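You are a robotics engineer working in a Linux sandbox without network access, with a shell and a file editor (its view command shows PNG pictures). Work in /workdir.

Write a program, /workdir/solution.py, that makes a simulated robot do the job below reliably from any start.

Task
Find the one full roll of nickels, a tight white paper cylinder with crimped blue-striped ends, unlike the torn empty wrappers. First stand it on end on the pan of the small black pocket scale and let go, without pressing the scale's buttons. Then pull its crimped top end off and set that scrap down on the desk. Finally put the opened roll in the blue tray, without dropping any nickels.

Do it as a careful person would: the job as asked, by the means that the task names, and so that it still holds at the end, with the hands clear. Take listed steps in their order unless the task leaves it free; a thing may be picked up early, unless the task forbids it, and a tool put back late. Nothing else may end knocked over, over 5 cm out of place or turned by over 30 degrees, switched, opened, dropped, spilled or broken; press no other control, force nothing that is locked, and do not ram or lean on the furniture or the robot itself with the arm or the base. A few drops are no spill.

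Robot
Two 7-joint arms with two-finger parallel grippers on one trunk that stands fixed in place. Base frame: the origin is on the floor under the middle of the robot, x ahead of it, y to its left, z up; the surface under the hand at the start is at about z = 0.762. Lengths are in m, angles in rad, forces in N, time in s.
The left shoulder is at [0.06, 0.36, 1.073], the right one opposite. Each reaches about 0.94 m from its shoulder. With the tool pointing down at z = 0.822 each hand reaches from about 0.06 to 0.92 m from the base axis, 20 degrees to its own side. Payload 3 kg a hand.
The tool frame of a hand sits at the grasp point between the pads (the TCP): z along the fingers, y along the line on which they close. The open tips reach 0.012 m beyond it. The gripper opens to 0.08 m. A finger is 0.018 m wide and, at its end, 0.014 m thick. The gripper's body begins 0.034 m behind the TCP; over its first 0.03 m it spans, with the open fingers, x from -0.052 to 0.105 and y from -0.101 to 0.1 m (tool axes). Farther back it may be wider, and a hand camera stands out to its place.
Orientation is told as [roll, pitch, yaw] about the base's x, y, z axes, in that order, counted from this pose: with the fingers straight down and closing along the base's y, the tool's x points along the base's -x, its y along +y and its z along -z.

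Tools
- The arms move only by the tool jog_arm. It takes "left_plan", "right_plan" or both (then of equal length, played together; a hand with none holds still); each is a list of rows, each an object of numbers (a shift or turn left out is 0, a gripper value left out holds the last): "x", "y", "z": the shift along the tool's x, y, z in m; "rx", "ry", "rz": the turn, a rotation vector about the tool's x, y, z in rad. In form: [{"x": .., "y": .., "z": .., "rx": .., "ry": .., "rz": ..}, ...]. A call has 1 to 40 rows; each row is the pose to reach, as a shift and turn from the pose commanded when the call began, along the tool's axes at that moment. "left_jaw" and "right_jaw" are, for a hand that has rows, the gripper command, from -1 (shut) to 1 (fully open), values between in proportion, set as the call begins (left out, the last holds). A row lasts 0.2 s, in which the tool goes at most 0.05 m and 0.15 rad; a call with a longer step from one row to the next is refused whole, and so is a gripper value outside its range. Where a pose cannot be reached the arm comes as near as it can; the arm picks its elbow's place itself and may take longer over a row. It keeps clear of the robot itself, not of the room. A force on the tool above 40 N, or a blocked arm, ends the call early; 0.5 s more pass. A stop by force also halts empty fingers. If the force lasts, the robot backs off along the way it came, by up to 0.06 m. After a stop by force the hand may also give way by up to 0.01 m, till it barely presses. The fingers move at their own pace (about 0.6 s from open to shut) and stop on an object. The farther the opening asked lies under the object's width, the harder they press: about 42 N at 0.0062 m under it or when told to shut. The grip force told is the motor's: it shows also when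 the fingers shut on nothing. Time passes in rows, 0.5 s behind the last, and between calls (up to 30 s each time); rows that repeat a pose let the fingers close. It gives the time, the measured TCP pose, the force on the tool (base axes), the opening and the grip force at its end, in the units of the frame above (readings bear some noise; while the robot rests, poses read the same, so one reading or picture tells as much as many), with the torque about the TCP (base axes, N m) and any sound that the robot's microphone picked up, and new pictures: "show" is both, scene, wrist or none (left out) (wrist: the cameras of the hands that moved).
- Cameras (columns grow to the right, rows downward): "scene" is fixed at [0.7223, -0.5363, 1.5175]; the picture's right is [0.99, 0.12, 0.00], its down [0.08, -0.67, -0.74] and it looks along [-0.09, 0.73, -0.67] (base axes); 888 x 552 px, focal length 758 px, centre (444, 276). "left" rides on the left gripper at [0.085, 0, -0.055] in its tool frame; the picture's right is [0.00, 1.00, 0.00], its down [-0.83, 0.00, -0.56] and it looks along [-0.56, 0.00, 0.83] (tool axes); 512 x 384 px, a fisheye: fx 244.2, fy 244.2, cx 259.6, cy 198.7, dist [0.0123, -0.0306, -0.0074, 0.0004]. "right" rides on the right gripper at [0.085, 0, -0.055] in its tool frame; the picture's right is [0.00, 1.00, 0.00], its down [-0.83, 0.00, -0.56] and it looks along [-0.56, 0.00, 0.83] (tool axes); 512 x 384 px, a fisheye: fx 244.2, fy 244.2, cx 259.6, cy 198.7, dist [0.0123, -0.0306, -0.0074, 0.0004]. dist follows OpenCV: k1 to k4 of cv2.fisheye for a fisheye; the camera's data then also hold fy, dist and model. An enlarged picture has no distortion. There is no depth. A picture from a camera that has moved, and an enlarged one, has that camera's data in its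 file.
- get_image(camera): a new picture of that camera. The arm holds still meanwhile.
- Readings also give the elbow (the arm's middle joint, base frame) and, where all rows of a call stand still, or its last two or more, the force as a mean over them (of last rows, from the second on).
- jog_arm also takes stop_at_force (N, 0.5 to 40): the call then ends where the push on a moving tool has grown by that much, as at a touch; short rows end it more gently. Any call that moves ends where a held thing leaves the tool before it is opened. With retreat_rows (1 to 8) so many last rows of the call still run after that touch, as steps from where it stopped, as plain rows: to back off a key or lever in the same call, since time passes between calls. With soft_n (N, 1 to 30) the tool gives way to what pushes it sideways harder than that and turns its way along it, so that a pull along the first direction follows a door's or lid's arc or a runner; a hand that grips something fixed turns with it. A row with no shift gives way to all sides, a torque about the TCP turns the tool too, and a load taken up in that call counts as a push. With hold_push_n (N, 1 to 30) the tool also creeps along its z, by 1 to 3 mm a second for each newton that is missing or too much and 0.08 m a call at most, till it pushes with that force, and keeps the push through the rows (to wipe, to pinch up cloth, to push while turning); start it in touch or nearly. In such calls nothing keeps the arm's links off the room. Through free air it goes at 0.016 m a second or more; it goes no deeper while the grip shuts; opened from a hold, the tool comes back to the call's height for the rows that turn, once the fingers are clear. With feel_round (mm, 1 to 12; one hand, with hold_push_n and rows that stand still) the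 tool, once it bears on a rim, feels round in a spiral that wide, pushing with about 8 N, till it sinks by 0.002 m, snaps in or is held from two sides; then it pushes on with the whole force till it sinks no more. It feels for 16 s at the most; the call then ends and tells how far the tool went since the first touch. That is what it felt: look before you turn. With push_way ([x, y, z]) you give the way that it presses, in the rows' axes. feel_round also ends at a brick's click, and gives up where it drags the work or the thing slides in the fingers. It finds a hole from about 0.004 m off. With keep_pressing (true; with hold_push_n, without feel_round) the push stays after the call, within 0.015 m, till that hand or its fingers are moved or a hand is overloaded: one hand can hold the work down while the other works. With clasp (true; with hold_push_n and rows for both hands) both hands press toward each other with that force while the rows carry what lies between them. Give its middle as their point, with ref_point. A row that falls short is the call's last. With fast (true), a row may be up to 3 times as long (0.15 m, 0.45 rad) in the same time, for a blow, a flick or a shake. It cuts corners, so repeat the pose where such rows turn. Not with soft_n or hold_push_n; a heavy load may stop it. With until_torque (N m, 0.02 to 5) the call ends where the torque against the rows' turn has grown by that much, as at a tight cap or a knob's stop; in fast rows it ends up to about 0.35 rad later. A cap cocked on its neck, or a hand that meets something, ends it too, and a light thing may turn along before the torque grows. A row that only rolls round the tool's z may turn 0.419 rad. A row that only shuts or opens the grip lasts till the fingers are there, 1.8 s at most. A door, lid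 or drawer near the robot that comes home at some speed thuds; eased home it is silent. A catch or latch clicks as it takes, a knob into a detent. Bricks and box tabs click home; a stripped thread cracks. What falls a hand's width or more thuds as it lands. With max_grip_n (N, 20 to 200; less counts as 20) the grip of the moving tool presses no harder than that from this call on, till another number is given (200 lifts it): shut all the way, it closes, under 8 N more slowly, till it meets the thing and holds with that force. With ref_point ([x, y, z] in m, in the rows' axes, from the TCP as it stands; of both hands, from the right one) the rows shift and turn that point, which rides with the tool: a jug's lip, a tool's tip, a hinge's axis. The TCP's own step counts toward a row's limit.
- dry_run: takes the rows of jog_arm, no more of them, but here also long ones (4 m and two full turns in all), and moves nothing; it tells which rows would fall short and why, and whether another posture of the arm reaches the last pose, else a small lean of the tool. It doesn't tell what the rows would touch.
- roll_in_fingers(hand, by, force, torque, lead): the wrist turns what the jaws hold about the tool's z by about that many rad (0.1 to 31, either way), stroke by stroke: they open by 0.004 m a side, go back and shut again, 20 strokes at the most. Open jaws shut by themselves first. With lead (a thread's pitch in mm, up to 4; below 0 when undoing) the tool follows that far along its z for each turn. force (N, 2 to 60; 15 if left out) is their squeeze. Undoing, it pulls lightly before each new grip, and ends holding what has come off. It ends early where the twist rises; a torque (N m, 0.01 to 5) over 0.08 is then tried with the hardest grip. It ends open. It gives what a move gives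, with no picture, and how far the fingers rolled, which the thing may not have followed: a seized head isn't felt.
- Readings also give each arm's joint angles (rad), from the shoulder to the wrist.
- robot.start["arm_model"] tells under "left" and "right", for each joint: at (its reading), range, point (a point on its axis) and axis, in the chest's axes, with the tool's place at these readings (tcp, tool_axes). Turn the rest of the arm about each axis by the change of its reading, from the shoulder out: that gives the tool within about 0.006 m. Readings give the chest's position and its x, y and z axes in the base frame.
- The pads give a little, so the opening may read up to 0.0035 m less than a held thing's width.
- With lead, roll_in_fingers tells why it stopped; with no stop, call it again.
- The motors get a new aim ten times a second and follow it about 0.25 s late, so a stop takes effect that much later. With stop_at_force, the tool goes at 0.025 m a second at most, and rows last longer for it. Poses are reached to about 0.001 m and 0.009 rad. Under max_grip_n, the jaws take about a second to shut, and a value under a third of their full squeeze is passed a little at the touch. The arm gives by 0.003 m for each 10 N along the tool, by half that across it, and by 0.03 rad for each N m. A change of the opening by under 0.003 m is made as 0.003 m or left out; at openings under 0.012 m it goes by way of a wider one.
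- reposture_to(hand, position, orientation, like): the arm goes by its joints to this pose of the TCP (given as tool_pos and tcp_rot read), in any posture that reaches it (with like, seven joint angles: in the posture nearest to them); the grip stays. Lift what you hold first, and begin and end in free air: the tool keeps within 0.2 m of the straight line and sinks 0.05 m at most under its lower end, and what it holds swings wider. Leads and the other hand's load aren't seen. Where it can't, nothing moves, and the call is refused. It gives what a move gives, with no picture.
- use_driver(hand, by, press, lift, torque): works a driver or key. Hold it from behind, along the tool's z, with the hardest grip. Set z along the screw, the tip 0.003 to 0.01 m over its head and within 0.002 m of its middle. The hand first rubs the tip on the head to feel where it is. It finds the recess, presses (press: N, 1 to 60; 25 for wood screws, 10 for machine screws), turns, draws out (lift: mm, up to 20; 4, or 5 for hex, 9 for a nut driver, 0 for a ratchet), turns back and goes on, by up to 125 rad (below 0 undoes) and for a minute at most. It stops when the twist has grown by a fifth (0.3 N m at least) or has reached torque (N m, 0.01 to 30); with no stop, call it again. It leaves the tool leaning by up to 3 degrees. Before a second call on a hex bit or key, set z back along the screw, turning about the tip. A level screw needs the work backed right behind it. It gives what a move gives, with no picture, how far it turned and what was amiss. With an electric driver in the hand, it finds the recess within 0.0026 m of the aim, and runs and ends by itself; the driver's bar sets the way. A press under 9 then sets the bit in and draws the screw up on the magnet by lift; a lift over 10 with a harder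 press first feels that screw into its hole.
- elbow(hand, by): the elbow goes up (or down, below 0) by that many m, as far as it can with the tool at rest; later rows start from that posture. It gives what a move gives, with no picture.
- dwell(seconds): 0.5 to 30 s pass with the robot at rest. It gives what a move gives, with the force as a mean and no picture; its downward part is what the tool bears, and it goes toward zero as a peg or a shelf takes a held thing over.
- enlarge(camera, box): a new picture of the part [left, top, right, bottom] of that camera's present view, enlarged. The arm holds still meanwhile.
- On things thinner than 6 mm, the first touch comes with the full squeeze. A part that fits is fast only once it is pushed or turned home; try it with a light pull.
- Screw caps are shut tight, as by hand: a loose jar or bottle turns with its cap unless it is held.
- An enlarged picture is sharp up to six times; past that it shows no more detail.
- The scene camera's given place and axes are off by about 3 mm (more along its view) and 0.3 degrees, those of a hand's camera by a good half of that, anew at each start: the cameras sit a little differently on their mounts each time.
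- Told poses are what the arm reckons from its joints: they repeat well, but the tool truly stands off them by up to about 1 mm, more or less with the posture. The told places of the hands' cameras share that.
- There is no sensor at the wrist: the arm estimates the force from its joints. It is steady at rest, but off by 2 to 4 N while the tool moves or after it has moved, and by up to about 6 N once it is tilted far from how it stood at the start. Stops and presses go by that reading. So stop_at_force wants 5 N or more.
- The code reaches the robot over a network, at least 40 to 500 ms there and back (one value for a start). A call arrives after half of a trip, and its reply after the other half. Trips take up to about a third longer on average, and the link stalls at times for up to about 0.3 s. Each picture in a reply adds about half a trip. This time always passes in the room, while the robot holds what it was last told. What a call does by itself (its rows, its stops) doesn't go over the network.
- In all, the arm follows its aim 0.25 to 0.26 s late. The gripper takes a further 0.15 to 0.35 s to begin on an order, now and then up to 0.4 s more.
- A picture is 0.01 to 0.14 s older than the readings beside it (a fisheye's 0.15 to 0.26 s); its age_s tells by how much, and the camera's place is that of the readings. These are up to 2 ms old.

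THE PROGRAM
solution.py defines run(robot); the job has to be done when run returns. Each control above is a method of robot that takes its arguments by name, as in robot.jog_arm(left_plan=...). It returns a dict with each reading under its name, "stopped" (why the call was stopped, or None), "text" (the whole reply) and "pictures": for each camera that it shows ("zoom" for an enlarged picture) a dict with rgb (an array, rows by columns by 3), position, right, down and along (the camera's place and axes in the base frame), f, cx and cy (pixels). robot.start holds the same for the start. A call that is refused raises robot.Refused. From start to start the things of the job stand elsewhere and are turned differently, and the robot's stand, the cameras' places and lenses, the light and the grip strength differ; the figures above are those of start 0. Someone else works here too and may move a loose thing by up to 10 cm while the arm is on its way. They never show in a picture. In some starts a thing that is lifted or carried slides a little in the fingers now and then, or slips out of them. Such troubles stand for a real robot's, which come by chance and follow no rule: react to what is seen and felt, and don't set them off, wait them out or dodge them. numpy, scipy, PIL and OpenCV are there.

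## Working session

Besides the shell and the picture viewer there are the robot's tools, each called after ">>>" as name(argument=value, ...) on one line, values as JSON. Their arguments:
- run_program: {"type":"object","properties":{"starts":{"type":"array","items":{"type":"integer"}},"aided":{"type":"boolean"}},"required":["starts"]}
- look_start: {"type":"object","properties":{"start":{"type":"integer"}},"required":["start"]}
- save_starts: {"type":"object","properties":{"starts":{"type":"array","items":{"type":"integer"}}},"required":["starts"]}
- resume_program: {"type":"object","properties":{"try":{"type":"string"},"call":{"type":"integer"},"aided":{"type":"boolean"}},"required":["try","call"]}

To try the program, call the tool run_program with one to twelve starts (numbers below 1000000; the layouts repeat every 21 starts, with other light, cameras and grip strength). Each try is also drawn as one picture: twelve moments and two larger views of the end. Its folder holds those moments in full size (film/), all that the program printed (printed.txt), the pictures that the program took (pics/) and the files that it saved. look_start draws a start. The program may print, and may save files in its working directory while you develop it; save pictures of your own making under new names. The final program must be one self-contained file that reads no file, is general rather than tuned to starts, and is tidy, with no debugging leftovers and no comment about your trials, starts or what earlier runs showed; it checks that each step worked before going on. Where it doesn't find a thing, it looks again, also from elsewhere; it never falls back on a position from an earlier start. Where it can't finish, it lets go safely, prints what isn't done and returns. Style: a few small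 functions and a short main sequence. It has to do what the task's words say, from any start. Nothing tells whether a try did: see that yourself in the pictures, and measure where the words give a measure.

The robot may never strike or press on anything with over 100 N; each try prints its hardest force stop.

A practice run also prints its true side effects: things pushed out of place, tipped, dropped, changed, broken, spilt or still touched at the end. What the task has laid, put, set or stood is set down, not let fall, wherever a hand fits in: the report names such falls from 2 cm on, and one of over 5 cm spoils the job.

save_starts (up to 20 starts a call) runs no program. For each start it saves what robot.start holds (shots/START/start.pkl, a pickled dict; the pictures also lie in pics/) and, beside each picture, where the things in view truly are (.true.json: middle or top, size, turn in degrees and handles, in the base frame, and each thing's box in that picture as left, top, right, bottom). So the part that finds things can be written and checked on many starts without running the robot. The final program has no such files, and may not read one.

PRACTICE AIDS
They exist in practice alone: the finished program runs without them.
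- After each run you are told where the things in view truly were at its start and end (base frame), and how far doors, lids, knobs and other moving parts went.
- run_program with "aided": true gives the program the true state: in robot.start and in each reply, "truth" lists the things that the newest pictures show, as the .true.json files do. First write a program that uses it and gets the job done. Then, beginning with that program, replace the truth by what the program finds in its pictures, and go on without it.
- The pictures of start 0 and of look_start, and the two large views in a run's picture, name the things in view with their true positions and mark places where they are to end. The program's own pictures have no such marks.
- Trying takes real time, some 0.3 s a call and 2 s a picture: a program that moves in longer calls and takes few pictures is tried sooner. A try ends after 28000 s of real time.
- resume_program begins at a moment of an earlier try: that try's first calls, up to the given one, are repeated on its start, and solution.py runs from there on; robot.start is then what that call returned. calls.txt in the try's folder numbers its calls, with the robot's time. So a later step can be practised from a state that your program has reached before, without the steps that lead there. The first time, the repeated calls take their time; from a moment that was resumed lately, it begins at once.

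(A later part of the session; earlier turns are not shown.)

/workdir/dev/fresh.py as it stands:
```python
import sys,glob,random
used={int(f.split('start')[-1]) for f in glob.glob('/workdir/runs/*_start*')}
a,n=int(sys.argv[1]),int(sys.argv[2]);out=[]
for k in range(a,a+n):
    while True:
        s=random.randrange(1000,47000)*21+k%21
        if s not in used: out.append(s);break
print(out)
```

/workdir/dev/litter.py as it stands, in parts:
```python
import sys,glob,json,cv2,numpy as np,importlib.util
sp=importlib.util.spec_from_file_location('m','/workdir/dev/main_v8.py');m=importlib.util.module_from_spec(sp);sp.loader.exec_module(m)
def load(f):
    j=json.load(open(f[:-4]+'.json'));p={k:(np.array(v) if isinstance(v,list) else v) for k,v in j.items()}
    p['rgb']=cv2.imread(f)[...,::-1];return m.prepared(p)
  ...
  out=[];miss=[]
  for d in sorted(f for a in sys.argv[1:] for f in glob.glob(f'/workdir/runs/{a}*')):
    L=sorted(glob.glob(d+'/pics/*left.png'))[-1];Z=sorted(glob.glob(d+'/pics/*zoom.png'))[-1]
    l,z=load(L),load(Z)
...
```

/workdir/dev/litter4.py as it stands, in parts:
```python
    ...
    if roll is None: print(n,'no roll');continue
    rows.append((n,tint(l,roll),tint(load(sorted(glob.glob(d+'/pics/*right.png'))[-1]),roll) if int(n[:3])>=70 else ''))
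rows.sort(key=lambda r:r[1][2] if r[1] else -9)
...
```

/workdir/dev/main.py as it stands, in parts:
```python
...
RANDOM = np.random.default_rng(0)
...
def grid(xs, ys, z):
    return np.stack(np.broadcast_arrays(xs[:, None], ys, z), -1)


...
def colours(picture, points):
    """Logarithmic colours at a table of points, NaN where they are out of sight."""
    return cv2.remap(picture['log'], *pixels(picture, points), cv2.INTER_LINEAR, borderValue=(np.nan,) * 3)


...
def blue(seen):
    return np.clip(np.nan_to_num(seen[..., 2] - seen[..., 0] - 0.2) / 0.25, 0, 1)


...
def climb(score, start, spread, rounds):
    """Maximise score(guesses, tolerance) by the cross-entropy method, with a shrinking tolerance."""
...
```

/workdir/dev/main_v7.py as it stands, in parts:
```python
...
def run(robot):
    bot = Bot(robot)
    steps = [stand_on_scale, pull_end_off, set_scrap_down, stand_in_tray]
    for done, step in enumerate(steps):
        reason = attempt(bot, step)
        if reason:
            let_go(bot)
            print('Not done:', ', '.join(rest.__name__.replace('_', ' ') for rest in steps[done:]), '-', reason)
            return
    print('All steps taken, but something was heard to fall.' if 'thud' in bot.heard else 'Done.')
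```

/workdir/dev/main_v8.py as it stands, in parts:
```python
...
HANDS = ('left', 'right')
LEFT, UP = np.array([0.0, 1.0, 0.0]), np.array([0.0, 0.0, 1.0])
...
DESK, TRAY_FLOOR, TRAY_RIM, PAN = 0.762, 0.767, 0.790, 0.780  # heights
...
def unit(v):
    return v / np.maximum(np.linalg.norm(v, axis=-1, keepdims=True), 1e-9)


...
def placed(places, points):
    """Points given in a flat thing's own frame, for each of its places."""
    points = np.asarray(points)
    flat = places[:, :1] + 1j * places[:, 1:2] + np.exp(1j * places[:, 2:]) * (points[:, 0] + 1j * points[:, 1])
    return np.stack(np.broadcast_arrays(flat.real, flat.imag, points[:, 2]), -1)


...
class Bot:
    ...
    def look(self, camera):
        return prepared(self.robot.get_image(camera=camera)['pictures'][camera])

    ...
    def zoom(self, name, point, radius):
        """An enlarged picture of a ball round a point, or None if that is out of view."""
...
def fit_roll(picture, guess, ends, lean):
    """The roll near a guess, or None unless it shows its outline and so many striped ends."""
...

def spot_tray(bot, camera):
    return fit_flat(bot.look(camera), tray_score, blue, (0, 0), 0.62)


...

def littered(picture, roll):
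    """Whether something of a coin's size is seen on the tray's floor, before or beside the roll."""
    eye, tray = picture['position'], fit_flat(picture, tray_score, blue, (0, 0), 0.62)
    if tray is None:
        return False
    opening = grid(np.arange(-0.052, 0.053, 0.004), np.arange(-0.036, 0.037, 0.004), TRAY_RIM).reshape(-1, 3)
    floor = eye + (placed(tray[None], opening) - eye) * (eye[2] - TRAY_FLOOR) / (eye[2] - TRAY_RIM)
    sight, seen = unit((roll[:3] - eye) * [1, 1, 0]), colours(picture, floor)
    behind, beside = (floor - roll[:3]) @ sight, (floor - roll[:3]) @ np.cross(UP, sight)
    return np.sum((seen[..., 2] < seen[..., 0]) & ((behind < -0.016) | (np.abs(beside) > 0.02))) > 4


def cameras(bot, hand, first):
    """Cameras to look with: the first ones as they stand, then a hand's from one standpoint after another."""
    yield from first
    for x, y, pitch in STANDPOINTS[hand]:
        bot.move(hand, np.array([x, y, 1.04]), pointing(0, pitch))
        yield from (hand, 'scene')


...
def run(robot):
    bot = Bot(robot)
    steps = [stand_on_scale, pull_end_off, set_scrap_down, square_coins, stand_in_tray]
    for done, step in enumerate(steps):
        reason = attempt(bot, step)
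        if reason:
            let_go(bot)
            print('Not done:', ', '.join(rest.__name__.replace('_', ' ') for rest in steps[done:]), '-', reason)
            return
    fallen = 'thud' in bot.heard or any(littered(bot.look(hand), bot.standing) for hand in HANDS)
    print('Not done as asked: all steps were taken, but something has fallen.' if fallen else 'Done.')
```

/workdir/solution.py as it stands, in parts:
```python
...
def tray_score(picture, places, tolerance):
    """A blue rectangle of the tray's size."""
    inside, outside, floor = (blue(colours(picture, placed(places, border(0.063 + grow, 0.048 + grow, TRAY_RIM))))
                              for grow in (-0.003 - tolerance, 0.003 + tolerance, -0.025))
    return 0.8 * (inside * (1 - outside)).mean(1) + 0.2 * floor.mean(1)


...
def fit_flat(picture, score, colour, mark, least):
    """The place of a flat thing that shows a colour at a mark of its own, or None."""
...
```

```bash
cd /workdir && python3 - <<'E'
import sys,glob,pickle;sys.path.insert(0,'/workdir/dev')
from litter import *
d='runs/070_start697953/pics/'
l=load(d+'115_left.png');roll=np.r_[0.5577,-0.1878,0.8057,m.UP]
fits=[m.fit_flat(l,m.tray_score,m.blue,(0,0),0.62) for _ in range(80)]
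print('none',sum(f is None for f in fits),'scores',np.sort([m.tray_score(l,f[None],0.0006)[0] for f in fits if f is not None])[[0,1,2,40,-1]].round(2))
print('true',sum(bool(m.littered(l,roll)) for _ in range(80)))
s=sorted(glob.glob('shots/*/start.pkl'))[0];st=pickle.load(open(s,'rb'))
png=cv2.imread(glob.glob(s[:-9]+'pics/*left.png')[0])[...,::-1];p=st['pictures']['left']
print(np.abs(png.astype(int)-np.array(p['rgb'])).max(),{k:type(v).__name__ for k,v in p.items()})
E
sed -n '/^def run/,$p' runs/070_start697953/solution.py | tail -6; tail -7 runs/070_start697953/calls.txt
```

```text
none 8 scores [0.76 0.86 0.86 0.87 0.87]
true 80
0 {'position': 'ndarray', 'right': 'ndarray', 'down': 'ndarray', 'along': 'ndarray', 'f': 'float', 'cx': 'float', 'cy': 'float', 'fy': 'float', 'dist': 'ndarray', 'model': 'str', 'age_s': 'float', 'rgb': 'ndarray'}
    shot(bot, top, 'after', cams=('right',))
    bot.move = move
    print(attempt(bot, stand_in_tray), bot.heard, [bool(littered(bot.look(h), bot.standing)) for h in HANDS])
    shot(bot, bot.standing[:3] + 0.032 * UP, 'end', rad=0.022)
    IM[:] = [cv2.resize(i, (160, 160), interpolation=cv2.INTER_AREA) for i in IM]
    sheet('steps.png', 4)
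87 148.1 s jog_arm
88 148.4 s enlarge
89 148.8 s get_image
90 149.4 s get_image
91 149.9 s get_image
92 150.4 s enlarge
93 150.8 s enlarge
```

```bash
cd /workdir && python3 - <<'E'
import sys,glob,pickle;sys.path.insert(0,'/workdir/dev')
from litter import *
from functools import partial
l=load('runs/070_start697953/pics/115_left.png')
points=m.grid(np.arange(0.3,1.0,0.002),np.arange(-0.55,0.55,0.002),m.PAN)
spots=points[cv2.blur(m.blue(m.colours(l,points)),(3,3))>0.5]
print(len(spots),'on tray',(np.linalg.norm(spots[:,:2]-[0.556,-0.191],axis=1)<0.09).sum(),'near middle',(np.linalg.norm(spots[:,:2]-[0.556,-0.191],axis=1)<0.008).sum())
n=0
for k in range(60):
    places=np.c_[m.RANDOM.choice(spots,20000)[:,:2],np.linspace(-np.pi,np.pi,20000)]
    starts=[p[m.tray_score(l,p,0.004).argmax()] for p in np.split(places,4)]
    fits=[m.climb(partial(m.tray_score,l),s,[0.004,0.004,0.08],8) for s in starts]
    if max(f[1] for f in fits)<0.8:
        n+=1
        if n<3: print([(s.round(3).tolist(),round(float(f[1]),2)) for s,f in zip(starts,fits)])
print(n)
E
```

```text
2559 on tray 2550 near middle 0
[([0.544, -0.182, -2.657], 0.52), ([0.548, -0.198, -0.664], 0.41), ([0.544, -0.176, 0.322], 0.51), ([0.548, -0.2, 2.473], 0.41)]
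[([0.574, -0.198, -2.877], 0.52), ([0.548, -0.2, -0.66], 0.41), ([0.546, -0.184, 0.329], 0.52), ([0.548, -0.196, 2.46], 0.41)]
7
```

```bash
cd /workdir && python3 - <<'E'
s=open('dev/main_v7.py').read()
s=s.replace('''def spot_tray(bot, camera):
    return fit_flat(bot.look(camera), tray_score, blue, (0, 0), 0.62)
''','''def fit_tray(picture):
    """The tray's place, sought from a blue mark off its middle, since the roll may hide that."""
    return fit_flat(picture, tray_score, blue, (0.035, 0), 0.62)


def spot_tray(bot, camera):
    return fit_tray(bot.look(camera))
''')
s=s.replace('''def cameras(bot, hand, first):''','''def littered(picture, roll):
    """Whether something of a coin's size is seen on the tray's floor, before or beside the roll."""
    eye, tray = picture['position'], fit_tray(picture)
    if tray is None:
        return False
    opening = grid(np.arange(-0.052, 0.053, 0.004), np.arange(-0.036, 0.037, 0.004), TRAY_RIM).reshape(-1, 3)
    floor = eye + (placed(tray[None], opening) - eye) * (eye[2] - TRAY_FLOOR) / (eye[2] - TRAY_RIM)
    sight, seen = unit((roll[:3] - eye) * [1, 1, 0]), colours(picture, floor)
    behind, beside = (floor - roll[:3]) @ sight, (floor - roll[:3]) @ np.cross(UP, sight)
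    return np.sum((seen[..., 2] < seen[..., 0]) & ((behind < -0.016) | (np.abs(beside) > 0.02))) > 4


def cameras(bot, hand, first):''')
s=s.replace('''    print('All steps taken, but something was heard to fall.' if 'thud' in bot.heard else 'Done.')''',
'''    fallen = 'thud' in bot.heard or any(littered(bot.look(hand), bot.standing) for hand in HANDS)
    print('Not done as asked: all steps were taken, but something has fallen.' if fallen else 'Done.')''')
import shutil;shutil.copy('dev/main_v8.py','dev/main_v8_nudge.py')
open('dev/main_v8.py','w').write(s)
E
cat > dev/traytest.py <<'E'
import sys,glob;sys.path.insert(0,'/workdir/dev')
from litter import *
from multiprocessing import Pool
def job(d):
    cv2.setNumThreads(1)
    n=d.split('/')[-1].replace('start','');new=70<=int(n[:3])<=75
    L=sorted(glob.glob(d+'/pics/*left.png'));R=sorted(glob.glob(d+'/pics/*right.png'))
    pos=lambda f:np.array(json.load(open(f[:-4]+'.json'))['position'])
    views=[f for f in L if abs(json.load(open(f[:-4]+'.json'))['along'][2]+0.43)<0.05 and pos(f)[1]<0.3 and pos(f)[2]>0.95]
    views+=R[-1:] if new else R[1:2]
    res=[]
    for f in views:
        p=load(f);row=[]
        for mark in ((0,0),(0.035,0)):
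            fits=[m.fit_flat(p,m.tray_score,m.blue,mark,0.62) for _ in range(5)]
            ok=[t for t in fits if t is not None]
            row+=[5-len(ok),float(np.ptp([t[:2] for t in ok],axis=0).max()) if ok else 0]
        res.append((n+'/'+f.split('/')[-1][:-4],*row))
    l=load(L[-1]);z=load(sorted(glob.glob(d+'/pics/*zoom.png'))[-3 if new else -1]);t=m.fit_tray(l)
    roll=None if t is None else m.fit_roll(z,np.r_[t[0],t[1]+0.004,m.TRAY_FLOOR+m.LENGTH/2,m.UP],1,0.07)
    return res,(n,None if roll is None else sum(bool(m.littered(l,roll)) for _ in range(3)))
out=Pool(4).map(job,sorted(f for a in sys.argv[1:] for f in glob.glob(f'/workdir/runs/{a}*')))
res=[r for o in out for r in o[0]]
print(len(res),'pictures x5; misses centre/off-centre',sum(r[1] for r in res),sum(r[3] for r in res))
print('off-centre misses',[(r[0],r[1],r[3]) for r in res if r[3]])
print('spread >4mm centre',sum(r[2]>0.004 for r in res),'off-centre',[(r[0],round(r[4],3)) for r in res if r[4]>0.004])
print('littered',[o[1] for o in out if o[1][1]!=0])
E
OMP_NUM_THREADS=1 python3 dev/traytest.py 031 032 036 037 063 064 065 07
```

```text
326 pictures x5; misses centre/off-centre 31 0
off-centre misses []
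spread >4mm centre 2 off-centre []
littered [('032_271118', None), ('037_812833', 3), ('037_861304', 3), ('063_352484', 3), ('065_697953', 3), ('070_697953', 3), ('071_52151', 3), ('072_812833', 3), ('073_352484', 3)]
```

```bash
cd /workdir && cp dev/main_v8.py solution.py && diff dev/main_v7.py solution.py | grep -c '^[<>]' && awk 'length>120' solution.py | wc -l && python3 -m pyflakes solution.py 2>&1 | head -3; tail -14 solution.py; python3 dev/fresh.py 0 12
```

```text
22
0
python3.13: No module named pyflakes
            release(bot, hand)


def run(robot):
    bot = Bot(robot)
    steps = [stand_on_scale, pull_end_off, set_scrap_down, stand_in_tray]
    for done, step in enumerate(steps):
        reason = attempt(bot, step)
        if reason:
            let_go(bot)
            print('Not done:', ', '.join(rest.__name__.replace('_', ' ') for rest in steps[done:]), '-', reason)
            return
    fallen = 'thud' in bot.heard or any(littered(bot.look(hand), bot.standing) for hand in HANDS)
    print('Not done as asked: all steps were taken, but something has fallen.' if fallen else 'Done.')
[634977, 374935, 961193, 783156, 393019, 48662, 732696, 75418, 643742, 381327, 769492, 143546]
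```

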